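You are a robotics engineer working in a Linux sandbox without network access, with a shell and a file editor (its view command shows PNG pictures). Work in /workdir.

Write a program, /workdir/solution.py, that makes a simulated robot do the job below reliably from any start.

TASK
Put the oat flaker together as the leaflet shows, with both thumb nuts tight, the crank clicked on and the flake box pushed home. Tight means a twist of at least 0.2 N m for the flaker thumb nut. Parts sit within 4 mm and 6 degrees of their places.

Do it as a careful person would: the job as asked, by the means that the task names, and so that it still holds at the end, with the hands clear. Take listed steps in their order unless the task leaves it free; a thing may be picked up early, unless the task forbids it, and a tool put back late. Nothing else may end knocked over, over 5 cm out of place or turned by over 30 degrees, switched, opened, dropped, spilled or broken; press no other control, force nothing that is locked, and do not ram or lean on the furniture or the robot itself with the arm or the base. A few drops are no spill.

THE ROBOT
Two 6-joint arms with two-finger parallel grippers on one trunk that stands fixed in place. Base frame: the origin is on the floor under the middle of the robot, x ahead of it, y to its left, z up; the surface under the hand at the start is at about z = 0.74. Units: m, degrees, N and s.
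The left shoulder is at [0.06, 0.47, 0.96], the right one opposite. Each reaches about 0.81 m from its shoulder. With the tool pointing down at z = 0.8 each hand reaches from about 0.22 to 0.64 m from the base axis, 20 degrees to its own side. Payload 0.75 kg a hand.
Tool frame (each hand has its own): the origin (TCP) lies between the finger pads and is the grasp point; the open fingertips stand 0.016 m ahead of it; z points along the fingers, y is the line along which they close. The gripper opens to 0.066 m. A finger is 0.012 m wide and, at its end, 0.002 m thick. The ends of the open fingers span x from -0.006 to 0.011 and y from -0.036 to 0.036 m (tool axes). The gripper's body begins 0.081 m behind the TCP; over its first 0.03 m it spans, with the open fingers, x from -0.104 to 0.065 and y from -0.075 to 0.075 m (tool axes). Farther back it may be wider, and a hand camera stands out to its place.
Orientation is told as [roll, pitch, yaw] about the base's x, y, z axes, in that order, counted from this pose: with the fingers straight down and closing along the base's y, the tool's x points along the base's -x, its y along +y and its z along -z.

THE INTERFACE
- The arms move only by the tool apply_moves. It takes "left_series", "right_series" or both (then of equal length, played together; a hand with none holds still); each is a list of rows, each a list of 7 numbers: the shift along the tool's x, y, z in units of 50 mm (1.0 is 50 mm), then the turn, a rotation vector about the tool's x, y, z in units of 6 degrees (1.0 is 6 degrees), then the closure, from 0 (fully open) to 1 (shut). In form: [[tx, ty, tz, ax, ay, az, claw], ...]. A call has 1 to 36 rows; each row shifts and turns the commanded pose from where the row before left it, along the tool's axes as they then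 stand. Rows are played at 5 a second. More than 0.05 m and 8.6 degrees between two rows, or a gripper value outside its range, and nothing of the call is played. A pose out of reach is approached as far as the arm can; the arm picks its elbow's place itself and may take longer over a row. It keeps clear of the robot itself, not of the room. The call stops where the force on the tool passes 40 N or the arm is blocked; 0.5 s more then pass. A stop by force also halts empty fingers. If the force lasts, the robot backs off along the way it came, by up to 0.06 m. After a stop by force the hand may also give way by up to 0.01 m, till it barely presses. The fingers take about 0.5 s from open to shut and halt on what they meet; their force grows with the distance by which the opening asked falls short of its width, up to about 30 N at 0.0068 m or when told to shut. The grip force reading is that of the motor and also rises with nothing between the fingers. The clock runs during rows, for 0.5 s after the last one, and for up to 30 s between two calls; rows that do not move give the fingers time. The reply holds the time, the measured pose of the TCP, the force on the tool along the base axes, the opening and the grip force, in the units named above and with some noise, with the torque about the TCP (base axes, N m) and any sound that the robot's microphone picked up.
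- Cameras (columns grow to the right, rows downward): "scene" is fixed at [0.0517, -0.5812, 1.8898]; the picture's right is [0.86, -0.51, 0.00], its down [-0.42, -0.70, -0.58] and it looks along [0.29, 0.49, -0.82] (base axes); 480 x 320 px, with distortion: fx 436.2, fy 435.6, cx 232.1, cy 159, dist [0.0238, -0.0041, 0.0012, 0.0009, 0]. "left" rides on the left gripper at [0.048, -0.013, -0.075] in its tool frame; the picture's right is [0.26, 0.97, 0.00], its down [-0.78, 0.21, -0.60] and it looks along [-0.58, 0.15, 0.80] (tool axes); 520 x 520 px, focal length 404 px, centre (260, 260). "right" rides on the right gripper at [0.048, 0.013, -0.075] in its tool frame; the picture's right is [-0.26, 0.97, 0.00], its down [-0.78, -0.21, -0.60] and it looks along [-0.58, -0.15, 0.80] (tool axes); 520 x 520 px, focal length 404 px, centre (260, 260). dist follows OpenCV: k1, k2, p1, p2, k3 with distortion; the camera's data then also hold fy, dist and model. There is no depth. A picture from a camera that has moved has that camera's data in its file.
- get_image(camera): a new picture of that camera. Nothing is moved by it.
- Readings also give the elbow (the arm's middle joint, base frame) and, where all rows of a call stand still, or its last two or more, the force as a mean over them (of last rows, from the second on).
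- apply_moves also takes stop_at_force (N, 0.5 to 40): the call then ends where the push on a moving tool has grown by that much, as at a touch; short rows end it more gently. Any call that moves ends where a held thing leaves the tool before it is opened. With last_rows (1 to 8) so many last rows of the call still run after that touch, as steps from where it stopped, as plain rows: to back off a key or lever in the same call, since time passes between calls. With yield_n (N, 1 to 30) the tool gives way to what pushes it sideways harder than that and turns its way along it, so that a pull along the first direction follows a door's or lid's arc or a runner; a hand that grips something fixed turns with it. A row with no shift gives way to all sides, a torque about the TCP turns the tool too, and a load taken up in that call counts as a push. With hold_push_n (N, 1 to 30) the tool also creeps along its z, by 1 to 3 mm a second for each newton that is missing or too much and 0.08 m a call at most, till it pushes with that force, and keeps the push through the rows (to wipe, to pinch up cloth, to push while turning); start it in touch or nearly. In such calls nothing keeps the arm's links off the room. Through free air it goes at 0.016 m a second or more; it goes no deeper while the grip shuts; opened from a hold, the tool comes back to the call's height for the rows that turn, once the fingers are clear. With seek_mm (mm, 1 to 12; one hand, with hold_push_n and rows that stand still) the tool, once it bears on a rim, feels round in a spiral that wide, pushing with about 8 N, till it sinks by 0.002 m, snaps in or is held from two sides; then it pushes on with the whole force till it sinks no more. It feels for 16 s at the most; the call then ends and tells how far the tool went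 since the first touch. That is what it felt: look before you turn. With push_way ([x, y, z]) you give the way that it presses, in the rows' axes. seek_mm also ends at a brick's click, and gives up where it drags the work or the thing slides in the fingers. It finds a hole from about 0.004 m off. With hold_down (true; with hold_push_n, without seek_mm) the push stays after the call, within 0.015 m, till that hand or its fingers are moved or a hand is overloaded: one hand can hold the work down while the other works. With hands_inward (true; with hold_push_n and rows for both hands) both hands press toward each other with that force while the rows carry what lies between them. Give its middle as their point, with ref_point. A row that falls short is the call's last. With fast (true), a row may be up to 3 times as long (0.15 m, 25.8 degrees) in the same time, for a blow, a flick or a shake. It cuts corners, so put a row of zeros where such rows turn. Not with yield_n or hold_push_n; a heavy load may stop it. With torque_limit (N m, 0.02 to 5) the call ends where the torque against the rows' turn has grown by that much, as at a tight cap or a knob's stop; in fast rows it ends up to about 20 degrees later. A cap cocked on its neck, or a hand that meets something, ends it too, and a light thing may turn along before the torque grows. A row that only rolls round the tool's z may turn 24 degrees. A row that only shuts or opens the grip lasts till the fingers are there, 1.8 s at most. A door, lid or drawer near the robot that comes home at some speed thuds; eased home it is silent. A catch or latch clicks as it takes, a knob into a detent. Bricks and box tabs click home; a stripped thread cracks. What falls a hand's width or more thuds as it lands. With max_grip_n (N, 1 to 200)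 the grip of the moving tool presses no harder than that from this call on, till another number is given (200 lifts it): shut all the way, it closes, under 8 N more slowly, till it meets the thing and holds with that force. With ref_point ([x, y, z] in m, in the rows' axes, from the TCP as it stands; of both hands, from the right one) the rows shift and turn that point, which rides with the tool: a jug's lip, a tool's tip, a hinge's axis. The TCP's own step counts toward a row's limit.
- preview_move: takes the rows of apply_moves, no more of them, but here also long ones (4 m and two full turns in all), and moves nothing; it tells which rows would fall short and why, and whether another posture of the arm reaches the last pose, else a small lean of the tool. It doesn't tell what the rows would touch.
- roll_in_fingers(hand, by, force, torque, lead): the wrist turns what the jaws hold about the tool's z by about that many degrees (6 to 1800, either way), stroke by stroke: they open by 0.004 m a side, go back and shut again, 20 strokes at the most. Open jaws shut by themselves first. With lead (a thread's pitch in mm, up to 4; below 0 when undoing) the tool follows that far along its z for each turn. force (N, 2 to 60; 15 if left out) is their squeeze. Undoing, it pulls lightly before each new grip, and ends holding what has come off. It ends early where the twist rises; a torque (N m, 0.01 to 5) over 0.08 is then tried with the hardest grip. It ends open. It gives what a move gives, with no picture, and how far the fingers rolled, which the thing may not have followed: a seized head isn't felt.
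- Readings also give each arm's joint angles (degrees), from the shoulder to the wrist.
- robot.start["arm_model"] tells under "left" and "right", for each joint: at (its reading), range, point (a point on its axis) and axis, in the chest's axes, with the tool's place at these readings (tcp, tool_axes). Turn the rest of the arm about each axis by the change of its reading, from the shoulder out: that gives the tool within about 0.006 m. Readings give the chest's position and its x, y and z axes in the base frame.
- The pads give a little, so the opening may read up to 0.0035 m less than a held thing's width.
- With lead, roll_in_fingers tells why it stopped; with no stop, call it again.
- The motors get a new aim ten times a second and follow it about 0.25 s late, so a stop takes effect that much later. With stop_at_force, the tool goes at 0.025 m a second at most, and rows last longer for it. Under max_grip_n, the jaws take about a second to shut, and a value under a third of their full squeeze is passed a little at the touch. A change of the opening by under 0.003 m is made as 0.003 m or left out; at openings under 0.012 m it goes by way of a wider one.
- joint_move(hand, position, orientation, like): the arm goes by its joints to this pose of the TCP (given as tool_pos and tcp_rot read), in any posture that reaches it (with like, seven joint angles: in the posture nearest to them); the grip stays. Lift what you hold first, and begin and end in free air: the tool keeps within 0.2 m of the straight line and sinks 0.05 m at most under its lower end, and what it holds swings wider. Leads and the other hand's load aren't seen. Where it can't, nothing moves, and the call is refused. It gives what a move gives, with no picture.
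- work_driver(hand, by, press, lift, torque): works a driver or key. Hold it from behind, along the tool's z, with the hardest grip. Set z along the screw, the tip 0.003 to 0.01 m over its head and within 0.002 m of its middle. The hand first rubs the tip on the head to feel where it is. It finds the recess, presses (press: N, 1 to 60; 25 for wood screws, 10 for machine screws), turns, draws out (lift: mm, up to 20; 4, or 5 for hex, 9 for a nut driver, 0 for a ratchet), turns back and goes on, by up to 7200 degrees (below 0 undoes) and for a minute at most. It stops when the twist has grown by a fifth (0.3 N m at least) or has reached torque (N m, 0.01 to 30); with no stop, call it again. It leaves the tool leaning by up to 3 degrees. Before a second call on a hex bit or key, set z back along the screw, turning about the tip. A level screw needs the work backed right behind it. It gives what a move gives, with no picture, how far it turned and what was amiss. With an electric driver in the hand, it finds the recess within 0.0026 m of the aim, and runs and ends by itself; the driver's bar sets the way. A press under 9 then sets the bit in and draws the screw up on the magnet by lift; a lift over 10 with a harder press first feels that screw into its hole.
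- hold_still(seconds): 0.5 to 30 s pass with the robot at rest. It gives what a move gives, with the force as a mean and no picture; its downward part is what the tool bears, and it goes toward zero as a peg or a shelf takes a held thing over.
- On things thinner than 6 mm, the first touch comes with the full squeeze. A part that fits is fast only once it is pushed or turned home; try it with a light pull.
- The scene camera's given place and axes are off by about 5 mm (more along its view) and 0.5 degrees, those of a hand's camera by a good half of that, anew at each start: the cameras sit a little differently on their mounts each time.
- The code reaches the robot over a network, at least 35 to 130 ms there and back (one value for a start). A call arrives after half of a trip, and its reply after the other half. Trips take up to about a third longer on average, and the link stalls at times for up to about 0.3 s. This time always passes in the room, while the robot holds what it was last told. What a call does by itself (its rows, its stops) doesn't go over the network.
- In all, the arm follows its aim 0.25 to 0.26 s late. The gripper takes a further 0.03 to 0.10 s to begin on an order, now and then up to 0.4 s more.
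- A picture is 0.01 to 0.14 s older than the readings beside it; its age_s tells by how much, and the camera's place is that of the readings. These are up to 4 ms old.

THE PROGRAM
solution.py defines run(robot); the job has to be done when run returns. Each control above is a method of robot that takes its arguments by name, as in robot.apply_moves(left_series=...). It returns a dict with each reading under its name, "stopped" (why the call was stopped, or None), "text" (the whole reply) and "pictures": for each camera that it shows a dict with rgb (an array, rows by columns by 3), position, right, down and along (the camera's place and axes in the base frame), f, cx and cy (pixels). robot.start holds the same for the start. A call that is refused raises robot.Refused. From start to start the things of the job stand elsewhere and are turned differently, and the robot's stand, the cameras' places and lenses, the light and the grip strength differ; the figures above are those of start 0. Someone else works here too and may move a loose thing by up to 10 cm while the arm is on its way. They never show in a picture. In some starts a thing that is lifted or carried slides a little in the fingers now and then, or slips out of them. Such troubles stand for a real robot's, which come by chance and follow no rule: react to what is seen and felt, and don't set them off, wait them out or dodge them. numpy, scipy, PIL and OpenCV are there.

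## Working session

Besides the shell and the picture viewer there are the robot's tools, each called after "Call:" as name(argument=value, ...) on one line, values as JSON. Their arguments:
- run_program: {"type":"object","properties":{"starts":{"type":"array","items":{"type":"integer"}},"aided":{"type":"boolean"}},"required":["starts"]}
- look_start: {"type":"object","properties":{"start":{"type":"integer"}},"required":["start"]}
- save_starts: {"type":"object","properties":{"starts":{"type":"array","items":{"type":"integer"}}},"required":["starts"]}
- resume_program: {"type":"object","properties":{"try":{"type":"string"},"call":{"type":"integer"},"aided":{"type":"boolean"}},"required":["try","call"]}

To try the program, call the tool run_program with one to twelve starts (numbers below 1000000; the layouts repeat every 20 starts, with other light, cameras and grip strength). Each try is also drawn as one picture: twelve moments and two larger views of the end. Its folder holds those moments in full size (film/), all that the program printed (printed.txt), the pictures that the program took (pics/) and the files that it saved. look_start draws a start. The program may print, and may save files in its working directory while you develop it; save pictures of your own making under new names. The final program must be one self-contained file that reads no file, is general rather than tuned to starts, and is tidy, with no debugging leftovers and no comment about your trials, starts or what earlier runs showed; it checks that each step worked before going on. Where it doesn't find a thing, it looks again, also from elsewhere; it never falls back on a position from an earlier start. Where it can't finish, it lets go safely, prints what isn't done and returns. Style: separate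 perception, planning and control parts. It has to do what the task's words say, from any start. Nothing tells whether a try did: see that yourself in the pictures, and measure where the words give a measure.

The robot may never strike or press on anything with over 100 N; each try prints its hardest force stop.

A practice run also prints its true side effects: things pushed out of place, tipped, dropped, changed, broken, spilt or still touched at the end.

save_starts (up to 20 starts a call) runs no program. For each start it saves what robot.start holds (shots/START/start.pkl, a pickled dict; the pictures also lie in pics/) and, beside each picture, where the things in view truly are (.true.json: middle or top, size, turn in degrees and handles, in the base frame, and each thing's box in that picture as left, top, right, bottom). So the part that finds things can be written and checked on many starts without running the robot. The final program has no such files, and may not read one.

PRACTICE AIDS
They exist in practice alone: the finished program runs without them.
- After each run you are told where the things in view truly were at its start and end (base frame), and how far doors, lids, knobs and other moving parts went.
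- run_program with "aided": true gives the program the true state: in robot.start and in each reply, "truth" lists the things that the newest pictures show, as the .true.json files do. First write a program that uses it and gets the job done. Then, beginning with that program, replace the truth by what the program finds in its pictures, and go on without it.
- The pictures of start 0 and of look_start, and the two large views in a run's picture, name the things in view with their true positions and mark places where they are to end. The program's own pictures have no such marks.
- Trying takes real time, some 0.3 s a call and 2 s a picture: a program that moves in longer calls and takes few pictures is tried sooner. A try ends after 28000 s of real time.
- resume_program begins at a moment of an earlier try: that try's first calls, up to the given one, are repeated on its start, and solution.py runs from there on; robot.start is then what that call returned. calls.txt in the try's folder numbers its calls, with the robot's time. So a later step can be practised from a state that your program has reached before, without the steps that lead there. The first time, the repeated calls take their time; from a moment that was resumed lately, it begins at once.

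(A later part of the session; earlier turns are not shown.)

```bash
cd /workdir && cat src/f_planning.py src/g_control.py
```

```text
# ======================================================================================
# Planning
# ======================================================================================

class Trouble(Exception):
    """A step did not work out."""


def raised(tool, height):
    return shifted(tool, EZ * max(0.0, height - tool[2, 3]))


def level_path(arm, start, end, height):
    """Joint positions from start to end on which the tool stays above a height."""
    count = 2 + int(np.abs(np.degrees(end - start) / (3.5, 4, 5, 8, 7, 7)).max())
    path = np.linspace(start, end, count + 1)[1:]
    for joints in path[:-1]:
        lifted = arm.joints_for(arm.chain.drawn_in(raised(arm.chain.tool(joints), height), 8))
        joints[:3] = lifted[:3]
    return list(path)


def fewest_joints(motion, wish):
    """A joint step for a small correction. Each joint that moves lands a little off, so few are used."""
    scatter = np.linalg.norm(motion, axis=0) * np.radians((0.06, 0.15, 0.15, 0.12, 0.15, 0.12))
    best = np.inf, None
    for count in range(1, 7):
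        for used in map(list, itertools.combinations(range(6), count)):
            step = np.zeros(6)
            step[used] = np.linalg.lstsq(motion[:, used], wish, rcond=1e-2)[0]
            cost = ((motion @ step - wish) ** 2).sum() + 0.5 * (scatter[used] ** 2).sum()
            best = min(best, (cost, step), key=lambda entry: entry[0])
    return best[1]


def viewpoint(arm, point, distance, yaw, tilt, lowest, bodies=()):
    """A reachable tool pose, turned about as wished, from which the camera looks at a point."""
    options = []
    for more_yaw, more_tilt, farther in itertools.product(range(-60, 61, 15), range(-20, 31, 10), (0, 0.04, 0.1, 0.2)):
        rotation = leaning(yaw + more_yaw, tilt + more_tilt)
        tool = pose(rotation, point - rotation @ carry(arm.eye.mount, EZ * (distance + farther)))
        options.append((abs(more_yaw) + 1.5 * abs(more_tilt) + 400 * farther, tool))
    for _, tool in sorted(options, key=lambda option: option[0]):
        if tool[2, 3] > lowest and tool[0, 3] > 0.2 and arm.margin(tool, 1) > 3:
            if clearance(hand(FULL_GAP), tool, bodies) > 0.028:
                return tool
    raise Trouble(f"the {arm.side} camera cannot be brought to look at {np.round(point, 2)}")


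NEAREST = 0.425  # Nearer to the trunk than this, the frame would leave no room to slide the box in.


def work_spot(frame, table, shoulders):
    """Where to slide the frame, over bare table, so that both arms reach it well."""
    footprint = np.array(list(itertools.product(np.linspace(-0.076, 0.06, 24), np.linspace(-0.09, 0.09, 30))))
    footprint = footprint @ frame[:2, :2].T + frame[:2, 3]
    options = []
    for way in np.radians(np.arange(95, 266, 5)):
        for length in np.arange(0, 0.25, 0.004):
            shift = length * np.array([np.cos(way), np.sin(way)])
            covered = (np.abs((footprint + shift - frame[:2, 3]) @ frame[:2, :2]) < (0.08, 0.094)).all(1)
            if length and (frame[0, 3] + shift[0] < NEAREST or not (covered | table.is_bare(footprint + shift)).all()):
                break
            reach = max(np.linalg.norm(frame[:2, 3] + shift - shoulder[:2]) for shoulder in shoulders)
            options.append((max(reach, 0.55) + 0.03 * length, *shift))
    return shifted(frame, (*min(options)[1:], 0))


Plan = namedtuple("Plan", "grip twin bend")
BACK_OFF = 0.045


@cache
def hand(gap):
    return Shape(hand_solids(gap))


def opening(grip, room=22 * MM):
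    return min(FULL_GAP, grip.width + room)


def withdrawn(tool, distance=BACK_OFF):
    return shifted(tool, -distance * tool[:3, 2])


def strain(arm, tools, bend):
    """A cost that grows as any of the tool poses nears the arm's limits."""
    margin = min(arm.margin(tool, bend) for tool in tools)
    return max(0.0, 10 - margin) ** 2 / 2 if margin > -2 else np.inf


def crowding(room):
    """A cost that grows as the hand comes close to other things."""
    return 3 * max(0.0, 5 - room / MM) ** 2


def slant(tool):
    """A cost that grows as the tool leans from pointing down."""
    lean = angle_between(tool[:3, 2], -EZ)
    return 0.3 * lean + max(0.0, lean - 35) ** 2 / 10


def before_seat(step, distance):
    return shifted(step.seat, -step.way * distance)


def plan_transfer(arm, step, place, around, frame, fitted):
    """The grip that suits both picking a part up among other things and bringing it to its seat."""
    options = []
    for grip, bend in itertools.product(step.kind.grips, (1, -1)):
        pick = place @ grip.tool
        cost = grip.cost + slant(pick) + strain(arm, (pick, withdrawn(pick)), bend) + 10 * (bend < 0)
        for twin in step.kind.twins if cost < np.inf else ():
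            put = frame @ before_seat(step, step.free) @ twin @ grip.tool
            wait = frame @ shifted(step.seat, step.wait) @ twin @ grip.tool
            if put[2, 2] < -0.45:
                more = slant(put) + strain(arm, (put, wait), bend) + 8 * put[0, 0]
                options.append((cost + more, Plan(grip, twin, bend), pick, put))

    @cache
    def crowded(entries, gap, picking):
        tool = np.reshape(entries, (4, 4))
        groups = [[*around, TRUNK]] if picking else [[(FRAME, frame), TRUNK], fitted]
        rooms = [clearance(hand(gap), tool, bodies) for bodies in groups]
        return sum(map(crowding, [*rooms, carry(tool, hand(gap).corners)[:, 2].min() - frame[2, 3] + 2 * MM]))

    best = np.inf, None
    for cost, plan, pick, put in sorted(options, key=lambda option: option[0]):
        if cost >= best[0]:
            break
        cost += crowded(tuple(pick.round(5).flat), opening(plan.grip), True)
        cost += crowded(tuple(put.round(5).flat), opening(plan.grip, 8 * MM), False)
        best = min(best, (cost, plan), key=lambda entry: entry[0])
    if best[1] is None:
        raise Trouble(f"no way to hold the {step.kind.shape.name} was found")
    _p = best[1]; _a, _b = place @ _p.grip.tool, frame @ before_seat(step, step.free) @ _p.twin @ _p.grip.tool; print(f'plan {step.kind.shape.name} cost {best[0]:.0f} bend {_p.bend} pick z', _a[:3, 2], f'x{heading(_a[:3, 0]):.0f} m{arm.margin(_a, _p.bend):.0f} put z', _b[:3, 2], f'x{heading(_b[:3, 0]):.0f} m{arm.margin(_b, _p.bend):.0f} room', [round(1000 * float(clearance(hand(opening(_p.grip, 8 * MM)), _b, _o)), 1) for _o in ([(FRAME, frame)], fitted)])  #DBG
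    return best[1]


NUT_OPENING = 37 * MM


def stroke_pose(arm, nut, tilt, swing):
    """The tool on a nut's head, leaning away from the shoulder and then swung about the stud."""
    rotation = leaning(heading(nut - arm.chain.shoulder) + swing, tilt)
    return pose(rotation, nut + 21.5 * MM * EZ - rotation @ (PINCH + 1.5 * MM * EZ))


def plan_strokes(arms, nut):
    """The arm, its tilt and its swing to either side that turn a nut farthest in one stroke."""
    options = [(swing - 0.3 * tilt, arm, tilt, swing)
               for arm, tilt, swing in itertools.product(arms, range(0, 41, 5), range(30, 91, 5))
               if min(arm.margin(stroke_pose(arm, nut, tilt, angle), 1) for angle in (-swing, 0, swing)) > 4]
    if not options:
        raise Trouble("a thumb nut is out of reach")
    return max(options, key=lambda option: option[0] - max(0, option[2] - 30))[1:]


def plan_pull(arm, frame, spot):
    """A grip on the front edge of the cheek that leads on the way to the spot."""
    side = -1 if heading(frame[:, 3] - spot[:, 3]) + 5 * heading(frame[:, 0]) > 0 else 1
    options = []
    for grip, bend in itertools.product(grips((-34, 37 * side, 42), 0, 18.1, (0,), range(45, 66, 5), best_tilt=55), (1, -1)):
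        tools = withdrawn(frame @ grip.tool, 0.06), frame @ grip.tool, spot @ grip.tool
        room = clearance(hand(opening(grip)), grip.tool, [(FRAME, SAME)])
        options.append((grip.cost + strain(arm, tools, bend) + crowding(room) + 10 * (bend < 0), Plan(grip, SAME, bend)))
    cost, plan = min(options, key=lambda option: option[0])
    if cost == np.inf:
        raise Trouble("the frame is out of reach")
    return plan
# ======================================================================================
# Control
# ======================================================================================

ROW_SHIFT, ROW_TURN, ROWS_PER_CALL = 0.05, 6.0, 36
MOST_LEAD = np.radians(6)
STIFFNESS = np.array([60, 200, 200, 40, 40, 10])
LEARNING = np.array([0.15, 0.35, 0.15, 0.15, 0.15, 0.15])


class Arm:
    """Moves one arm to true tool poses, allowing for its joint offsets and friction."""

    def __init__(self, robot, side):
        self.robot, self.side = robot, side
        self.read = self.chain = Chain(robot.start["arm_model"][side], robot.start["chest position"])
        self.note(robot.start)
        self.eye = Eye(robot.start["pictures"][side], self.read.tool(self.read.modelled))
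        self.lags = np.radians([(-0.1, 0.2, 0.1, -0.1, -0.1, -0.1), (0.1, 1.9, 0.8, 0.2, 0.3, 0.2)])
        self.aim, self.aim_known, self.claw = self.joints - self.lags.mean(0), False, 0.0

    def note(self, reply):
        rotation = Rotation.from_euler("xyz", reply[self.side + "_tcp_rot"], degrees=True).as_matrix() @ TOOL_DOWN
        self.joints = self.read.polished(self.read.from_readings(reply[self.side + "_joint angles"]),
                                         pose(rotation, reply[self.side + "_tool_pos"]))
        self.gap = reply[self.side + "_finger_gap"]
        self.force, self.moment = np.array(reply[self.side + "_ft_force"]), np.array(reply[self.side + "_moment"])
        self.reply = reply

    @property
    def tool(self):
        return self.chain.tool(self.joints)

    @property
    def bend(self):
        return 1 if self.joints[4] >= 0 else -1

    def joints_for(self, tool, bend=None):
        return self.chain.solve(tool, bend or self.bend)

    def margin(self, tool, bend=None):
        return self.chain.margin(self.joints_for(tool, bend))

    def look(self):
        shot = self.robot.get_image(camera=self.side)["pictures"][self.side]
        self.joints = self.read.polished(self.joints, self.eye.read_tool(shot))
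        return self.eye.picture(shot, self.tool, self.gap)

    def play(self, aims, **options):
        """Sends the motors through joint aims, a row or more each. Tells whether all rows were played."""
        rows, passed = [], [self.aim]
        for aim in aims:
            start = passed[-1]
            step = difference(self.read.tool(aim), self.read.tool(start))
            count = 1 + int(max(np.linalg.norm(step[:3]) / 0.045, np.degrees(np.linalg.norm(step[3:])) / 8,
                                np.degrees(np.abs(aim - start).max()) / 15))
            for between in np.linspace(start, aim, count + 1)[1:]:
                row = inverse(self.read.tool(passed[-1])) @ self.read.tool(between)
                rows.append(np.r_[row[:3, 3] / ROW_SHIFT, np.degrees(turn_vector(row)) / ROW_TURN, self.claw].tolist())
                passed.append(between)
        for first in range(0, len(rows), ROWS_PER_CALL):
            self.note(self.robot.apply_moves(**{self.side + "_series": rows[first:first + ROWS_PER_CALL]}, **options))
            if self.reply["stopped"] or "out of reach" in self.reply["text"]:
                self.forget_aim()
                return False
        self.aim = passed[-1]
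        return True

    def forget_aim(self):
        self.aim, self.aim_known = self.joints.copy(), False

    def jump(self, aim):
        """Goes to a joint aim by the robot's own planner, which also makes the aim known again."""
        tool = self.read.tool(aim)
        angles = Rotation.from_matrix(tool[:3, :3] @ TOOL_DOWN).as_euler("xyz", degrees=True)
        self.note(self.robot.joint_move(hand=self.side, position=tool[:3, 3].tolist(), orientation=angles.tolist(),
                                        like=self.read.to_readings(aim)))
        self.aim, self.aim_known = aim, True
        if self.reply["stopped"]:
            self.forget_aim()

    def follow(self, path, free=True, **options):
        """Runs through joint positions, aiming past each by what the joints trail. In free air that is learnt."""
        reached, ways, aims = self.joints, np.zeros(6), []
        slack = np.radians(0.15)
        lag = np.clip(self.joints - self.aim, self.lags[0] - slack, self.lags[1] + slack)
        for joints in path:
            moves = np.abs(joints - reached) > np.radians(0.04)
            ways = np.where(moves, np.sign(joints - reached), ways)
            reached = np.where(moves, joints, reached)
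            aims.append(reached - np.select([ways > 0, ways < 0], self.lags, lag))
        if not self.play(aims + aims[-1:], **options):
            return False
        if free:
            surprise = np.clip(self.joints - reached, -np.radians(1), np.radians(1))
            self.lags += LEARNING * surprise * [ways > 0, ways < 0]
            self.lags = np.where(self.lags[0] > self.lags[1], self.lags.mean(0), self.lags)
        return True

    def glide(self, goal, pace=0.02, **options):
        """Moves the tool along a straight line, easing in at its end."""
        start = self.tool
        step = difference(goal, start)
        count = 1 + int(max(np.linalg.norm(step[:3]) / pace, np.linalg.norm(step[3:]) / np.radians(6)))
        shares = np.r_[np.arange(1, count), count - 0.4, count - 0.1, count] / count
        return self.follow([self.joints_for(self.chain.drawn_in(nudged(start, step * share), 8)) for share in shares],
                           **options)

    def settle(self, goal, tolerance=1.0 * MM, point=(0, 0, 0), way=None, tries=6):
        """Corrects the pose until a point of the tool is within tolerance; along the given way less is asked."""
        for _ in range(tries):
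            miss = carry(goal, point) - carry(self.tool, point)
            if way is not None:
                miss -= np.clip(miss @ way, -2 * MM, 3 * MM) * way
            if np.linalg.norm(miss) < tolerance and np.linalg.norm(difference(goal, self.tool)[3:]) < np.radians(0.8):
                return True
            motion = self.chain.jacobian(self.joints, carry(self.tool, point)) / spread(1, 0.8)[:, None]
            wish = np.r_[miss, difference(goal, self.tool)[3:]] / spread(1, 0.8)
            self.follow([self.joints + fewest_joints(motion, wish)])
        return False

    def travel(self, goal, height, bend=None):
        """Goes up to a height of the tool, across and down to the goal."""
        bend = bend or self.bend
        if self.tool[2, 3] < height - 0.01:
            self.glide(self.chain.drawn_in(raised(self.tool, height)), 0.03)
        above = self.joints_for(self.chain.drawn_in(raised(goal, height)), bend)
        if bend != self.bend:
            self.jump(above - self.lags[1])
        else:
            if not self.aim_known:
                self.jump(self.aim)
            self.follow(level_path(self, self.joints, above, height))
        if np.linalg.norm(goal[:3, 3] - self.tool[:3, 3]) > 0.008:
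            self.glide(goal, 0.03)

    def open(self, gap=FULL_GAP):
        self.claw = float(np.clip(1 - gap / FULL_GAP, 0, 1))
        self.play([self.aim])

    def shut(self):
        self.open(0.0)

    def relax(self):
        """Takes the strain off whatever the hand is pressing on."""
        self.play([self.joints - self.lags.mean(0)] * 2)

    def seek(self, way, force=4):
        """Feels round for the hole on whose rim a held part bears. Tells whether it sank."""
        start = self.tool[:3, 3]
        self.play([self.aim] * 5, hold_push_n=force, seek_mm=4, push_way=(way @ self.read.tool(self.aim)[:3, :3]).tolist())
        self.jump(self.joints - self.lags.mean(0))
        return (self.tool[:3, 3] - start) @ way > 2 * MM

    def bear(self, force):
        """Leans the tool with about this force on what it touches."""
        torques = force @ self.chain.jacobian(self.joints, self.tool[:3, 3])[:3]
        self.play([self.joints + torques / STIFFNESS - np.where(torques > 0, self.lags[0], self.lags[1])] * 2)

    def force_to(self, goal, gain=0.8):
        """Adds what the joints still lack to their aims, so that they bear harder toward the goal."""
        aim = self.aim + gain * (self.joints_for(self.chain.drawn_in(goal, 8)) - self.joints)
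        return self.play([np.clip(aim, self.joints - MOST_LEAD, self.joints + MOST_LEAD)])

    def drag(self, shift):
        """Slides what the hand grips over the table, bearing part of its weight. Gives the shift that was made."""
        start, way, length = self.tool, unit(shift), np.linalg.norm(shift)
        for stroke in range(50):
            gone = (self.tool[:3, 3] - start[:3, 3]) @ way
            if gone > length - 3 * MM or self.gap < 5 * MM:
                break
            lift = 5 * MM if self.force[2] > -10 else 0.0
            lead = 0.015 if stroke > 5 or not lift else 0.0
            self.force_to(shifted(start, way * min(length, gone + lead) + lift * EZ))
        print('  dragged', stroke, (self.tool[:3, 3] - start[:3, 3]) * 1000, self.force, self.gap)  #DBG
        self.relax()
        return self.tool[:3, 3] - start[:3, 3]
```

```bash
cd /workdir && cat src/h_bench.py src/i_job.py
```

```text
# ======================================================================================
# Keeping track of the bench
# ======================================================================================

TABLE_HEIGHT = 0.74
FRAME_VIEWS = [(30, 0, 0.3), (75, -20, 0.26), (50, 20, 0.32), (0, -25, 0.26), (-35, 5, 0.3), (10, 20, 0.34)]
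FRAME_SPOTS = [(0.5, 0.05), (0.5, -0.05), (0.5, 0.2), (0.5, -0.2), (0.38, 0.05), (0.62, -0.05)]
PART_SPOTS = [(0.52, 0.27), (0.45, 0.42), (0.42, 0.2), (0.64, 0.2), (0.62, 0.42), (0.56, 0.04), (0.45, 0.58)]
ANYWHERE = firmness(spread((50, 50, 2.5), (0.5, 0.5, 10)))
FRAME_DOUBT = firmness(spread((4, 4, 3), (0.6, 0.6, 1.5)), pivot=0.1 * EZ)
NEARBY = firmness(spread((5, 5, 2), (0.5, 0.5, 5)))

Loose = namedtuple("Loose", "kind place merit eye sure", defaults=[np.zeros(3), False])


def on_table(points):
    return (points[..., 0] > 0.15) & (points[..., 0] < 0.8) & (np.abs(points[..., 1]) < 0.75)


def shows_frame(sighting):
    return sighting.quality > 0.35 and sighting.support > 40


def middle(part):
    return carry(part.place, part.kind.shape.middle)


def confirms(part, earlier):
    """Whether a part shows at the same spot from elsewhere, as a drawing of it on the leaflet would not."""
    return (part.kind is earlier.kind and np.linalg.norm(middle(part) - middle(earlier)) < 7 * MM
            and (earlier.sure or np.linalg.norm(part.eye - earlier.eye) > 0.04))


class Bench:
    """What is known of the things on the table, and the looks that keep it up to date."""

    def __init__(self, arms):
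        self.arms = self.left, self.right = arms
        self.frame, self.table, self.readings = None, None, []
        self.flaker, self.fitted, self.loose = FRAME, [], []

    def note_fitted(self, shape, seat):
        self.fitted.append((shape, seat))
        self.flaker = joined([(FRAME, SAME), *self.fitted], "flaker")

    def other(self, arm):
        return self.right if arm is self.left else self.left

    @property
    def safe_height(self):
        return TABLE_HEIGHT + self.flaker.corners[:, 2].max() + 0.06

    def park(self, arm):
        rest = pose(leaning(0, 0), (0.33, 0.9 * arm.chain.shoulder[1], self.safe_height + 0.04))
        if np.linalg.norm(arm.tool[:3, 3] - rest[:3, 3]) > 0.08:
            arm.travel(rest, self.safe_height, 1)

    def look_at(self, arm, point, distance, yaw=0.0, tilt=0.0):
        """A picture of a point; the yaw counts outward from the direction in which the arm reaches for it."""
        yaw = yaw * np.sign(arm.chain.shoulder[1]) + heading(point - arm.chain.shoulder)
        arm.travel(viewpoint(arm, point, distance, yaw, tilt, self.safe_height), self.safe_height, 1)
        return arm.look()

    def watch(self, arm, point, bodies):
        """Posts a camera low beside the work, clear of the given bodies."""
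        tool = viewpoint(arm, point, 0.27, heading(point - arm.chain.shoulder), 25, TABLE_HEIGHT + 0.14, bodies)
        arm.travel(tool, self.safe_height, 1)

    def find_mounts(self):
        for arm in self.arms:
            shots = [arm.robot.start["pictures"][arm.side]]
            arm.travel(pose(leaning(0, 0), (0.4, 0.7 * arm.chain.shoulder[1], 1.03)), self.safe_height, 1)
            shots.append(arm.look().shot)
            self.park(arm)
            arm.eye.find_mount(shots + [arm.look().shot], arm.gap)

    def find_frame(self):
        """Looks about for the frame; gives the arm that saw it."""
        lies = [flat_pose(0, 0, TABLE_HEIGHT, yaw) for yaw in range(-72, 73, 12)]
        for x, y in FRAME_SPOTS:
            arm = self.left if y > 0 else self.right
            self.park(self.other(arm))
            picture = self.look_at(arm, np.array([x, y, TABLE_HEIGHT + 0.05]), 0.38, 35, -5)
            found = picture.search(self.flaker, lies, firmness(spread((50, 50, 20), (4, 4, 10))), on_table)
            if found and found[0].quality > 0.45 and found[0].support > 80:
                self.frame = found[0].place
                return arm
        raise Trouble("the frame was not found")

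    def study_frame(self, arm, stand, views):
        """Sights the frame from several sides and calibrates the arm on it; gives the joints and pictures."""
        self.park(self.other(arm))
        taken = []
        for yaw, tilt, distance in views:
            picture = self.look_at(arm, carry(self.frame, (0, 0, 0.06)), distance, yaw, tilt)
            taken.append((arm.joints, picture.shot))
            known = sum(reading.arm is arm for reading in self.readings)
            sighting = picture.track(FRAME, self.frame, firmness(spread(20, 4) if known < 3 else spread(10, 2)))
            if sighting.quality > 0.45 and sighting.support > 80:
                self.readings.append(Reading(arm, arm.joints, picture.camera, sighting, stand))
                chains, places = calibrate(self.arms, self.readings, TABLE_HEIGHT)
                self.frame = places[stand]
                for each in self.arms:
                    each.chain = chains[each]
        return taken

    def map_table(self, arm, taken):
        for yaw in (20, 70):
            shot = self.look_at(arm, carry(self.frame, (-0.14, -0.4 * self.frame[1, 3], 0)), 0.4, yaw, -30).shot
            taken.append((arm.joints, shot))
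        pictures = [arm.eye.picture(shot, arm.chain.tool(joints), FULL_GAP) for joints, shot in taken]
        self.table = TableMap(pictures, FRAME, self.frame)

    def sight_frame(self, picture, others=(), prior=FRAME_DOUBT):
        """The frame's pose as this picture has it, which also makes up for what is left of the arm's errors."""
        sighting = picture.track(self.flaker, self.frame, prior, others)
        if not shows_frame(sighting):
            raise Trouble("the frame is not where it was")
        top = carry(sighting.place, 0.1 * EZ)
        self.frame = flat_pose(*top[:2], self.frame[2, 3], heading(sighting.place[:, 0]))
        return sighting.place

    def sight_part(self, picture, step, distance, doubt):
        """The poses of the frame and of a part that was let go about this far before its seat."""
        shape, guess = step.kind.shape, before_seat(step, distance)
        frame = self.sight_frame(picture, [(shape, self.frame @ guess)])
        sighting = picture.track(shape, frame @ guess, firmness(doubt), [(self.flaker, frame)])
        if sighting.quality < 0.33:
            raise Trouble(f"the {shape.name} is not in its place")
        return frame, sighting.place

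    def survey(self, picture, kinds):
        """Notes the loose parts that a picture shows. Gives them, and the doubtful matches."""
        flaker, found, doubtful = [(self.flaker, self.frame)], [], []
        covered = picture.silhouette(flaker)
        for kind in kinds:
            sightings = picture.search(kind.shape, lies(kind, self.frame[2, 3] + 3 * MM), ANYWHERE,
                                       lambda points: on_table(points) & (sample(covered, picture.pixels(points)) == 0),
                                       flaker)
            sightings += [picture.track(kind.shape, part.place, NEARBY, flaker)
                          for part in self.loose if part.kind is kind]
            for sighting in sightings:
                part = Loose(kind, sighting.place, merit(sighting), picture.camera[:3, 3], False)
                if picture.convinces(kind, sighting, ANYWHERE, flaker):
                    found.append(part._replace(sure=any(confirms(part, earlier) for earlier in self.loose)))
                elif sighting.quality > 0.45:
                    doubtful.append(part)
        known, self.loose = self.loose, []
        for part in sorted(found, key=lambda part: -part.merit) + known:
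            if self.vacant(part):
                self.loose.append(part)
        print('loose', [(p.kind.shape.name, np.round(p.place[:3, 3] * 1000).astype(int).tolist()) for p in self.loose if any(p is f for f in found)])  #DBG
        return [part for part in self.loose if any(part is new for new in found)], list(filter(self.vacant, doubtful))

    def vacant(self, part):
        return all(np.linalg.norm(middle(part) - middle(other)) > 0.024 for other in self.loose)

    def find(self, kind):
        """Looks for a loose part, first where it was last seen and then all over the table."""
        first = 1 if kind.side == "left" else -1
        spots = [middle(part)[:2] for part in self.loose if part.kind is kind]
        spots += [(x, y * side) for side in (first, -first) for x, y in PART_SPOTS]
        missing = {step.kind.shape: step.kind for step in LEAFLET[len(self.fitted):]}.values()
        for yaw, (x, y) in itertools.product((15, -45), spots):
            arm = self.left if y + 0.1 * first > 0 else self.right
            kinds = [each for each in missing if each is kind or each.side == arm.side]
            self.park(self.other(arm))
            for more_yaw, distance in ((0, 0.34), (-30, 0.27), (20, 0.3)):
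                picture = self.look_at(arm, np.array([x, y, TABLE_HEIGHT + 0.02]), distance, yaw + more_yaw, -10)
                found, doubtful = ([part for part in parts if part.kind is kind] for parts in self.survey(picture, kinds))
                for part in found:
                    if part.sure:
                        return part
                if not found + doubtful:
                    break
                x, y, _ = middle((found + doubtful)[0])
        raise Trouble(f"the {kind.shape.name} was not found")

    def forget(self, part):
        self.loose = [other for other in self.loose if other is not part]

    def around(self, part):
        """The bodies that a hand must keep clear of at a loose part."""
        return [(self.flaker, self.frame)] + [(other.kind.shape, other.place) for other in self.loose if other is not part]
# ======================================================================================
# The job
# ======================================================================================

MOST_NUT_TURNS = 11
WANTED_TWIST, LEAST_TWIST = 0.42, 0.34  # As read, in N m; the joints' friction accounts for up to 0.1 of it.


class Load:
    """A part in a hand, and the frame as that hand has to aim for it."""

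    def __init__(self, arm, step, plan, place, frame):
        self.arm, self.step, self.shape, self.plan, self.frame = arm, step, step.kind.shape, plan, frame
        self.way = frame[:3, :3] @ step.way
        self.held = inverse(arm.tool) @ place
        self.held[1, 3] = inverse(plan.grip.tool)[1, 3]

    @property
    def place(self):
        return self.arm.tool @ self.held

    def tool_at(self, distance):
        """The tool pose that brings the part this far before its seat."""
        return self.frame @ before_seat(self.step, distance) @ self.plan.twin @ inverse(self.held)

    @property
    def distance(self):
        return (carry(self.frame, self.step.seat[:3, 3]) - self.place[:3, 3]) @ self.way

    def check(self):
        if abs(self.arm.gap - self.plan.grip.width) > 5 * MM:
            raise Trouble(f"the {self.shape.name} is not in the fingers")

    def sight(self, picture, others=()):
        """Measures anew how the part lies in the fingers."""
        self.check()
        tool = self.arm.tool
        prior = firmness(spread((3, 0.5, 3), (1.5, 6, 1.5)), tool, carry(tool, PINCH) - self.place[:3, 3])
        sighting = picture.track(self.shape, self.place, prior, others)
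        if sighting.quality > 0.3:
            self.held = inverse(tool) @ sighting.place
        print('  held', difference(self.held, inverse(self.plan.grip.tool)) / spread(1, 1), 'gap', self.arm.gap)  #DBG
        return sighting

    def tell(self, tag):  #DBG
        print(' ', tag, np.round(difference(inverse(self.frame) @ self.place, self.step.seat @ self.plan.twin) / spread(1, 1), 1), self.arm.force)  #DBG


class Job:
    def __init__(self, robot):
        self.arms = self.left, self.right = Arm(robot, "left"), Arm(robot, "right")
        self.bench = Bench(self.arms)

    def get_ready(self):
        """Calibrates the cameras and arms and draws the frame to where both hands reach it."""
        bench = self.bench
        bench.find_mounts()
        arm = bench.find_frame()
        bench.map_table(arm, bench.study_frame(arm, 0, FRAME_VIEWS))
        spot = work_spot(bench.frame, bench.table, [each.chain.shoulder for each in self.arms])
        for _ in range(3):
            if np.linalg.norm(spot[:3, 3] - bench.frame[:3, 3]) > 0.025:
                self.pull_frame(arm, shifted(bench.frame, spot[:3, 3] - bench.frame[:3, 3]))
        bench.study_frame(arm, 1, FRAME_VIEWS[1:4])
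        bench.study_frame(bench.other(arm), 1, FRAME_VIEWS)

    def pull_frame(self, arm, spot):
        bench = self.bench
        grip, _, bend = plan_pull(arm, bench.frame, spot)
        print('pull', bench.frame[:3, 3] * 1000, spot[:3, 3] * 1000, grip.tool[:3, 3] * 1000, grip.tool[:3, 2], bend)  #DBG
        shift = spot[:3, 3] - bench.frame[:3, 3]
        arm.travel(withdrawn(bench.frame @ grip.tool, 0.06), bench.safe_height, bend)
        hold = bench.sight_frame(arm.look()) @ grip.tool
        arm.open(opening(grip))
        arm.glide(hold, 0.012)
        arm.settle(hold, 2 * MM, tries=2)
        arm.shut()
        if abs(arm.gap - grip.width) < 4 * MM:
            bench.frame = shifted(bench.frame, arm.drag(shift) * (1, 1, 0))
        arm.open(opening(grip))
        arm.glide(withdrawn(arm.tool, 0.06))
        arm.open()
        bench.sight_frame(arm.look(), prior=firmness(spread((10, 10, 3), (0.7, 0.7, 8))))

    def pick(self, step):
        """Finds the part of a step and lifts it."""
        bench, kind = self.bench, step.kind
        part = bench.find(kind)
        arm = self.left if kind.side == "left" else self.right
        plan = plan_transfer(arm, step, part.place, bench.around(part), bench.frame,
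                             [(shape, bench.frame @ seat) for shape, seat in bench.fitted])
        bench.park(bench.other(arm))
        arm.open(opening(plan.grip))
        arm.travel(withdrawn(part.place @ plan.grip.tool, 0.07), bench.safe_height, plan.bend)
        place = part.place
        for distance, doubt in ((0.035, 5), (0, 2)):
            picture = arm.look()
            prior = firmness(spread((doubt, doubt, 2), (0.5, 0.5, doubt)))
            sighting = picture.track(kind.shape, place, prior, bench.around(part))
            if sighting.quality < 0.35:
                raise Trouble(f"the {kind.shape.name} is no longer where it was")
            place = sighting.place
            arm.glide(withdrawn(place @ plan.grip.tool, distance), 0.008)
        arm.settle(place @ plan.grip.tool, 1.5 * MM, PINCH, tries=3)
        print('  at grip', difference(arm.tool, place @ plan.grip.tool) / spread(1, 1))  #DBG
        arm.shut()
        load = Load(arm, step, plan, place, bench.frame)
        load.check()
        arm.glide(shifted(arm.tool, 0.05 * EZ), 0.01)
        load.sight(arm.look())
        bench.forget(part)
        return load

    def bring(self, load):
        """Carries a part to the frame, with the other hand's camera posted to watch."""
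        bench, arm = self.bench, load.arm
        goal = shifted(load.tool_at(0), load.frame[:3, :3] @ load.step.wait)
        hands = [(hand(FULL_GAP), tool) for tool in (goal, load.tool_at(0), raised(goal, bench.safe_height + 0.03))]
        bench.watch(bench.other(arm), carry(load.frame, load.step.seat[:3, 3]), hands)
        hanging = goal[2, 3] - carry(goal @ load.held, load.shape.corners)[:, 2].min()
        arm.travel(goal, bench.safe_height + hanging - 0.02)

    def gauge(self, load, doubt):
        """Measures with both hands' cameras where the frame stands to the held part."""
        bench, arm, pairs = self.bench, load.arm, []
        picture = arm.look()
        part = load.sight(picture, [(bench.flaker, load.frame)])
        pairs.append((part, picture.track(bench.flaker, load.frame, FRAME_DOUBT, [(load.shape, load.place)])))
        picture = bench.other(arm).look()
        fingers = Shape(hand_solids(arm.gap))
        frame = picture.track(bench.flaker, load.frame, FRAME_DOUBT, [(load.shape, load.place), (fingers, arm.tool)])
        seen = frame.place @ inverse(load.frame)
        others = [(bench.flaker, frame.place), (fingers, seen @ arm.tool)]
        pairs.append((picture.track(load.shape, seen @ load.place, firmness(doubt), others), frame))
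        pairs = [(part, frame) for part, frame in pairs if part.quality > 0.3 and shows_frame(frame)]
        if not pairs:
            raise Trouble(f"the {load.shape.name} could not be seen at the frame")
        step = joint_step(pairs, inverse(load.frame) @ load.place, firmness(doubt))
        load.frame = load.place @ inverse(nudged(load.place, step)) @ load.frame
        load.tell('gauged')  #DBG

    def line_up(self, load):
        arm, hover = load.arm, load.step.entry + 6 * MM
        self.gauge(load, spread(3, 1))
        arm.glide(load.tool_at(hover + 2 * MM), 0.006)
        self.gauge(load, spread(1, 0.4))
        arm.settle(load.tool_at(hover), 0.7 * MM, load.held[:3, 3], load.way, tries=4)
        load.tell('lined up')  #DBG

    def advance(self, load, distance):
        """Moves a part along its way in, till it stalls or is this far before its seat. Tells whether it got there."""
        before = np.inf
        while distance + 0.5 * MM < load.distance < before - 0.7 * MM:
            before = load.distance
            load.arm.glide(load.tool_at(max(before - 7 * MM, distance - 1.5 * MM)), 0.002, free=False)
            load.tell('advance')  #DBG
        return load.distance < distance + 2.5 * MM

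    def insert(self, load):
        arm, step = load.arm, load.step
        for _ in range(5):
            self.line_up(load)
            while not self.advance(load, step.free) and arm.seek(load.way):
                load.sight(arm.look(), [(self.bench.flaker, load.frame)])
                load.tell('sought')  #DBG
            self.gauge(load, spread(1.5, 0.5))
            if load.distance < step.free + 3 * MM:
                return
            arm.glide(shifted(arm.tool, -load.way * (step.entry + 0.012 - load.distance)), 0.004, free=False)
        raise Trouble(f"the {load.shape.name} does not go in")

    def release(self, load):
        load.arm.open(opening(load.plan.grip, 8 * MM))
        load.arm.glide(withdrawn(load.arm.tool, 0.06), 0.01)
        load.arm.open()

    def screw_down(self, step):
        """Runs a nut down its stud, stroke by stroke, and tightens it."""
        bench, height, bears = self.bench, step.free, False
        nut = carry(bench.frame, step.seat[:3, 3] + height * EZ)
        arm, tilt, swing = plan_strokes(self.arms, nut)
        print('strokes', arm.side, tilt, swing)  #DBG
        bench.park(bench.other(arm))
        arm.open(NUT_OPENING)
        arm.travel(withdrawn(stroke_pose(arm, nut, tilt, swing), 0.03), bench.safe_height, 1)
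        for stroke in range(MOST_NUT_TURNS * 180 // swing):
            if bears or stroke < 2 or stroke % 4 == 0:
                frame, place = bench.sight_part(arm.look(), step, height, spread((1, 1, 2), 0.5))
                nut, height = place[:3, 3], (inverse(frame) @ place - step.seat)[2, 3]
                print('  nut', stroke, round(height * 1000, 1), arm.force)  #DBG
            poses = [stroke_pose(arm, nut, tilt, angle) for angle in np.linspace(swing, -swing, 2 + swing // 4)]
            if not stroke:
                arm.glide(poses[0], 0.006)
            arm.settle(poses[0], 1.5 * MM, PINCH, tries=2)
            arm.shut()
            if bears and height < 1.5 * MM and self.tighten(arm, nut):
                arm.open(NUT_OPENING)
                arm.relax()
                arm.glide(withdrawn(arm.tool, 0.05), 0.01)
                arm.open()
                return
            bears = not arm.follow([arm.joints_for(tool) for tool in poses[1:]], free=False, torque_limit=0.2)
            arm.open(NUT_OPENING)
            if bears:
                arm.jump(arm.aim)
            reached = min(range(len(poses)), key=lambda at: np.linalg.norm(difference(poses[at], arm.tool)[3:]))
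            arm.follow([arm.joints_for(tool) for tool in poses[reached::-1]])
        raise Trouble("a thumb nut does not get tight")

    def tighten(self, arm, nut):
        """Turns a seated nut on by small steps until the twist is well over what is asked. Tells whether it got so."""
        start, most = arm.tool, 0.0
        for angle in np.arange(2.5, 41, 2.5):
            swing = pose(None, nut) @ flat_pose(0, 0, 0, -angle) @ pose(None, -nut)
            arm.play([arm.joints_for(swing @ start) - arm.lags.mean(0)])
            most = max(most, (arm.moment + np.cross(arm.tool[:3, 3] - nut, arm.force))[2])
            print('  twist', angle, round(most, 2), arm.moment, arm.force)  #DBG
            if most > WANTED_TWIST:
                break
        return most > LEAST_TWIST

    def fit(self, step):
        bench, load = self.bench, self.pick(step)
        self.bring(load)
        if step.kind is CRANK: self.line_up(load); _save((self, load), 'crank at axle'); self.advance(load, -.005); self.gauge(load, spread(1, .5)); raise Trouble  #DBG
        self.insert(load)
        self.release(load)
        if step.kind is NUT:
            self.screw_down(step)
        else:
            bench.sight_part(load.arm.look(), step, 0, spread(3, 3))
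        bench.note_fitted(step.kind.shape, step.seat)

    def assemble(self):
        if not self.bench.readings:
            self.get_ready()
        for step in LEAFLET[len(self.bench.fitted):]:
            self.fit(step)


def run(robot):
    Job(robot).assemble()
```

```bash
cd /workdir && cat dev/debug.py dev/res.py dev/lib.py dev/ed.py dev/t6.py dev/t7.py tr.sh build.py
```

```text
# ---- development only ----
import pickle, os, time, traceback
np.set_printoptions(precision=2,suppress=True,linewidth=220)
_LOG=open('trace.txt','w'); _PICS=[]; _CALLS=[]; _print=print; _JOB=[]
def print(*a):
    _print(f'[{_BASE+len(_CALLS)}]',*a,file=_LOG,flush=True)
class _Rec:
    def __init__(s,r): s._r=r; s.start=r.start; s.Refused=r.Refused
    def __getattr__(s,name):
        def call(**kw):
            try: r=getattr(s._r,name)(**kw)
            except s.Refused as e: print('REFUSED',name,e); raise
            _CALLS.append((name,kw,{k:v for k,v in r.items() if k!='pictures'}))
            extra=[l for l in r.get('text','').split('\n') if l and not l.startswith(('t:','left_','right_','chest','left joints','right joints','stops so far'))]
            if extra and name!='get_image': print('  >>',name,' / '.join(extra)[:400])
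            return r
        return call
def _overlay(pic,items):
    im=(255*(pic.rgb[:,:,::-1]/255.)**.75).astype('uint8').copy()
    for i,(sh,T,oth) in enumerate(items):
        S=pic.usable(pic.outline(sh,T,[*oth,*pic.fingers],5))
        for u in S.pixels: cv2.circle(im,tuple(np.round(u*16).astype(int)),10,[(0,0,255),(255,0,0),(0,255,0),(255,0,255)][i%4],-1,cv2.LINE_AA,4)
    return im[::-1,::-1]
def _name(shape):
    return getattr(shape,'name',None) or f'shape{len(shape.solids)}'
_look=Arm.look
def _dlook(self):
    p=_look(self); p.n=len(_PICS); p.items=[]
    _PICS.append(dict(shot=p.shot,side=self.side,joints=self.joints,tool=self.tool,gap=self.gap,mount=self.eye.mount,black=self.eye.black,offsets=self.chain.offsets,shoulder=self.chain.shoulder,call=_BASE+len(_CALLS),truth=_CALLS[-1][2].get('truth'),fits=[]))
    return p
Arm.look=_dlook
def _note(pic,kind,shape,guess,prior,others,s):
    if not hasattr(pic,'n'): return
    _PICS[pic.n]['fits'].append(dict(kind=kind,name=_name(shape),recipe=shape.recipe,guess=guess,prior=prior,others=[(o.recipe,T) for o,T in others],result=tuple(s) if s else None))
    if not s: print(f'  pic{pic.n} {kind} {_name(shape)} none'); return
    d=difference(s.place,guess)/spread(1,1) if kind=='track' else ''
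    print(f'  pic{pic.n} {kind} {_name(shape)} q{s.quality:.2f} s{s.support:.0f} at',np.round(s.place[:3,3]*1000,1),f'{heading(s.place[:,0]):.1f}',np.round(d,1) if kind=='track' else '')
    pic.items.append((shape,s.place,others)); os.makedirs('ov',exist_ok=True); cv2.imwrite(f'ov/{pic.n}.jpg',_overlay(pic,pic.items))
_track=Picture.track; _search=Picture.search
def _dtrack(self,shape,guess,prior,others=()):
    s=_track(self,shape,guess,prior,others); _note(self,'track',shape,guess,prior,others,s); return s
def _dsearch(self,shape,lies,prior,allowed,others=()):
    r=_search(self,shape,lies,prior,allowed,others); _note(self,'search',shape,lies,prior,others,r[0] if r else None); return r
Picture.track=_dtrack; Picture.search=_dsearch
import io
_RESUME=None; _BASE=0
def _consts():
    d={k:v for k,v in globals().items() if isinstance(v,(Shape,Kind)) or (isinstance(v,type) and v.__module__==Shape.__module__)}
    d.update({f'{k}.shape':v.shape for k,v in list(d.items()) if isinstance(v,Kind)}); d.update({f'step{i}':s for i,s in enumerate(LEAFLET)})
    return d
def _save(obj,tag):
    ids={id(v):k for k,v in _consts().items()}
    class P(pickle.Pickler):
        def persistent_id(s,o): return 'robot' if isinstance(o,_Rec) else ids.get(id(o))
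    with open(f'ck_{_BASE+len(_CALLS)}.pkl','wb') as f: P(f).dump(obj)
    print('CHECKPOINT',tag)
def _restore(data,robot):
    c=_consts(); c['robot']=robot
    class U(pickle.Unpickler):
        def persistent_load(s,k): return c[k]
    return U(io.BytesIO(data)).load()
_fit=Job.fit; _pick=Job.pick; _PENDING=[]
def _dfit(self,step,*a):
    if not _PENDING: _save((self,None),'fit '+step.kind.shape.name)
    return _fit(self,step,*a)
def _dpick(self,step,*a):
    if _PENDING: return _PENDING.pop()
    load=_pick(self,step,*a); _save((self,load),'holding'); return load
Job.fit=_dfit; Job.pick=_dpick
_run0=run
def _run(robot):
    if not _RESUME: return _run0(robot)
    job,load=_restore(_RESUME,robot)
    if load: _PENDING.append(load)
    r=robot.hold_still(seconds=0.5)
    for a in job.arms:
        old=a.tool; a.note(r); print('resume drift',difference(a.tool,old)/spread(1,1),a.gap)
    if 'experiment' in globals(): return experiment(job,load)
    Job.__init__=lambda s,r: s.__dict__.update(job.__dict__)
    _run0(robot)
def run(robot):
    t=time.time()
    try: _run(_Rec(robot))
    except Exception: print(traceback.format_exc()); _print(traceback.format_exc().splitlines()[-1])
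    finally:
        _print(f'real {time.time()-t:.0f}s cpu {time.process_time():.0f}s pics {len(_PICS)}')
        for p in _PICS: p['shot']={**p['shot'],'rgb':cv2.imencode('.png',p['shot']['rgb'])[1]}
        pickle.dump(dict(start=robot.start,pics=_PICS,calls=_CALLS),open('log.pkl','wb'))
import sys,glob
sys.path.insert(0,'/workdir'); from build import source
f=glob.glob(f'/workdir/runs/{sys.argv[1]}/ck_{sys.argv[2]}.pkl')[0]
import base64,zlib
s=source(False,[f'/workdir/dev/{a}.py' for a in sys.argv[3:]]+['/workdir/dev/debug.py'])
s+=f"\nimport base64,zlib\n_BASE={sys.argv[2]}; _RESUME=zlib.decompress(base64.b64decode({base64.b64encode(zlib.compress(open(f,'rb').read()))!r}))\n"
open('/workdir/solution.py','w').write(s); print(len(s))
import os; os.environ['OPENBLAS_NUM_THREADS']='1'
import sys,pickle,json,time,glob
for _f in sorted(glob.glob('/workdir/src/*.py')): exec(compile(open(_f).read(),_f,'exec'))
from mont import montage
np.set_printoptions(precision=2,suppress=True,linewidth=200)
def overlay(pic,items,k=1.0):
    im=cv2.resize((255*(pic.rgb[:,:,::-1]/255.)**.75).astype('uint8'),None,fx=k,fy=k,interpolation=cv2.INTER_CUBIC if k>1 else cv2.INTER_AREA)
    for i,(sh,T) in enumerate(items):
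        S=pic.usable(pic.outline(sh,T,items[:i]+items[i+1:]+pic.fingers,4/k))
        for u,w in zip(S.pixels,S.weights): cv2.circle(im,tuple(np.round(((u+.5)*k-.5)*16).astype(int)),10,(0,0,255) if w==1 else (255,0,0),-1,cv2.LINE_AA,4)
    return im[::-1,::-1].copy()
def load(run):
    L=pickle.load(open(glob.glob(f'/workdir/runs/{run}/log.pkl')[0],'rb'))
    for p in L['pics']: p['shot']['rgb']=cv2.imdecode(p['shot']['rgb'],1)
    return L
def read_tool(r,s): return pose(Rotation.from_euler("xyz", r[s+"_tcp_rot"], degrees=True).as_matrix() @ TOOL_DOWN,r[s+'_tool_pos'])
def picture(p): return Picture(p['shot'],p['tool']@p['mount'],p['black'],(Shape(finger_solids(p['gap'])),p['tool']))
def commanded(L,s):
    C=None
    for i,(n,kw,r) in enumerate(L['calls']):
        if n=='joint_move' and kw['hand']==s: C=pose(Rotation.from_euler("xyz",kw['orientation'],degrees=True).as_matrix()@TOOL_DOWN,kw['position'])
        elif n=='apply_moves' and s+'_series' in kw and C is not None:
            for row in kw[s+'_series']: C=C@pose(turn(np.radians(row[3:6])*6),np.array(row[:3])*.05)
        else: continue
        yield i+1,C,r
        if r['stopped']: C=read_tool(r,s)
def fits(run,name,kind='track'):
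    L=load(run)
    for n,p in enumerate(L['pics']):
        for f in p['fits']:
            if f['name']==name and f['kind']==kind and f['result'] and f['result'][3]>0: yield n,p,f,[(Shape(r),T) for r,T in f['others']]
def edit(p,*pairs):
    p='/workdir/'+(p if '/' in p else 'src/'+p); s=open(p).read()
    for a,b in zip(pairs[::2],pairs[1::2]):
        if isinstance(a,tuple): i=s.index(a[0]); j=s.index(a[1],i+1) if a[1] else len(s); s=s[:i]+b+s[j:]
        else: assert s.count(a)==1,(a,s.count(a)); s=s.replace(a,b)
    open(p,'w').write(s)
from lib import *
import re,ast
class FakeRobot: pass
def arms(n):
    r=FakeRobot(); r.start=pickle.load(open(f'/workdir/shots/{n}/start.pkl','rb')); return Arm(r,'left'),Arm(r,'right')
T={}
for l in open('/workdir/tmp/truth.txt'):
    if not l.startswith(' '): cur=l.strip()
    else:
        m=re.match(r'\s*(\d+) (\[.*?\]) (\[.*?\]) (\S+)',l)
        if m: T.setdefault((cur,int(m[1])),[]).append((np.array(ast.literal_eval(m[2])),float(m[4])))
def parts(n):
    out=[]
    for name,kind,dy in (('short-axle roller',SHORT_ROLLER,0),('long-axle roller',LONG_ROLLER,0),('bearing block',BLOCK,90),('flaker cover',COVER,90),('flaker thumb nut',NUT,0),('hopper',HOPPER,90),('crank',CRANK,0),('flake box',BOX,90)):
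        for p,yaw in T[name,n]:
            if kind.side=='right': yaw=T['flaker fittings tray',n][0][1]+90
            R=about(EZ,yaw+dy); out.append(Loose(kind,pose(R,p-R@kind.shape.middle),1))
    return out
if __name__=='__main__':
  for n,fr in ((15,(.43,.06,0)),(9,(.43,.0,-5)),(2,(.43,.02,4)),(10,(.435,0.03,8)))[:int(sys.argv[2])]:
    A=dict(zip(('left','right'),arms(n))); P=parts(n); frame=flat_pose(fr[0],fr[1],.74,fr[2])
    for i in eval(sys.argv[1]):
        t=time.time(); st=LEAFLET[i]
        try: plan_transfer(A[st.kind.side],st,P[i].place,[(FRAME,frame)]+[(p.kind.shape,p.place) for p in P[i+1:]],frame,[(s.kind.shape,frame@s.seat) for s in LEAFLET[:i]])
        except Trouble as e: print(e)
        if time.time()-t>3: print('   ',round(time.time()-t,1),'s')
from t6 import *
import collections
stat=collections.defaultdict(list)
for run in sys.argv[1:]:
  L=load(run); P=parts(int(run.split('start')[1])%20); gone=[int(l[1:l.index(']')]) for l in open(f'/workdir/runs/{run}/trace.txt') if 'CHECKPOINT holding' in l]
  for n,p in enumerate(L['pics']):
    if not any(f['kind']=='search' and f['name']!='frame' for f in p['fits']): continue
    pic=picture(p); done=sum(g<p['call'] for g in gone); cache_={}
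    for part in P[done:]:
        k=part.kind
        if k is BLOCK and done>2: continue
        px=pic.pixels(carry(part.place,k.shape.skin)); ok=((px>5)&(px<514)).all(1); vis=ok.mean() and ok.mean()*pic.clear[px[ok,1].astype(int),px[ok,0].astype(int)].mean()
        if vis<.85: continue
        if k.shape not in cache_: cache_[k.shape]=pic.search(k.shape,lies(k,.743),ANYWHERE,on_table)
        r=[s for s in cache_[k.shape] if np.linalg.norm(carry(s.place,k.shape.middle)-middle(part))<.012]
        stat[k.shape.name].append(f'{run[9:]}/{n}:'+('--' if not r else f"{r[0].quality*100:.0f}"+('' if pic.convinces(k,r[0],ANYWHERE) else 'X')))
for k,v in stat.items(): print(k,' '.join(x if x[-1] in 'X-' else x[-2:] for x in v))
#!/bin/bash
# tr.sh RUN from to [grep-v pattern]
grep "^\[" /workdir/runs/$1/trace.txt | awk -F'[][]' -v a=$2 -v b=$3 '$2>=a && $2<=b' | grep -v "search${4:+\|$4}" | tr -s ' ' | sed 's/\[ /[/g; s/ \]/]/g' | cut -c1-${W:-200}
import sys,glob,re
def source(final=False,extra=()):
    s=''.join(open(f).read().rstrip('\n')+'\n\n\n' for f in sorted(glob.glob('/workdir/src/*.py')))
    s=re.sub(r'\n{4,}','\n\n\n',s).rstrip('\n')+'\n'
    if final: return ''.join(l for l in s.splitlines(True) if '#DBG' not in l)
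    return s+''.join('\n\n'+open(f).read() for f in extra)
if __name__=='__main__':
    final='final' in sys.argv
    open('/workdir/solution.py','w').write(source(final,[] if final else [f'/workdir/dev/{a}.py' for a in sys.argv[1:]]+['/workdir/dev/debug.py']))
```

```bash
cd /workdir && ./tr.sh 025_start5 585 700 && ls runs/025_start5 runs/025_start5/film && ls runs/025_start5/ov | sort -n | tail -5; ls tmp | head -80
```

```text
[585] pic125 track flaker q0.56 s61 at [434.7 -8.5 739.9] 3.9 [-2.7 -2.2 0.2 0. 0.4 -0.7]
[585] pic125 track hopper q0.70 s250 at [434.8 -9.2 872.3] 4.9 [-0.8 -0.7 -0.1 -0.2 0. 1.]
[585] CHECKPOINT fit crank
[590] pic126 track crank q0.68 s68 at [429.7 -222.6 753.3] 16.3 [-0.3 -0.5 -0.1 -0.1 -0. 0.2]
[590] loose [('crank', [430, -223, 753])]
[590] plan crank cost 21 bend 1 pick z [-0.16 0.55 -0.82] x-74 m35 put z [-0.18 0.56 -0.81] x-93 m35 room [30.0, 30.0]
[594] pic127 track crank q0.69 s126 at [430.3 -223.3 754.7] 16.1 [0.6 -0.7 1.2 0.1 0. -0.]
[596] pic128 track crank q0.65 s126 at [430.2 -223.7 754.7] 16.2 [-0.1 -0.4 0.1 -0.1 -0. 0.1]
[597] at grip [-1.12 0.59 0.58 0.26 -0.06 -0.01]
[599] >> apply_moves stopped in row 9 (right hand): the held thing left the tool; the commanded pose is now the measured one
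[600] Traceback (most recent call last):
runs/025_start5:
calls.txt
ck_120.pkl
ck_137.pkl
ck_162.pkl
ck_182.pkl
ck_206.pkl
ck_222.pkl
ck_243.pkl
ck_259.pkl
ck_284.pkl
ck_298.pkl
ck_403.pkl
ck_416.pkl
ck_548.pkl
ck_562.pkl
ck_585.pkl
ck_81.pkl
ck_98.pkl
film
film.png
log.pkl
ov
pics
printed.txt
solution.py
trace.txt

runs/025_start5/film:
00_0s.png
01_40s.png
02_75s.png
03_121s.png
04_174s.png
05_247s.png
06_387s.png
07_541s.png
08_714s.png
09_837s.png
10_983s.png
11_1131s.png
124.jpg
125.jpg
126.jpg
127.jpg
128.jpg
a.jpg
a.png
b.png
colours.pkl
m1.pkl
m2.pkl
mounts.pkl
scenes0.png
scenes1.png
starts.pkl
truth.txt
```

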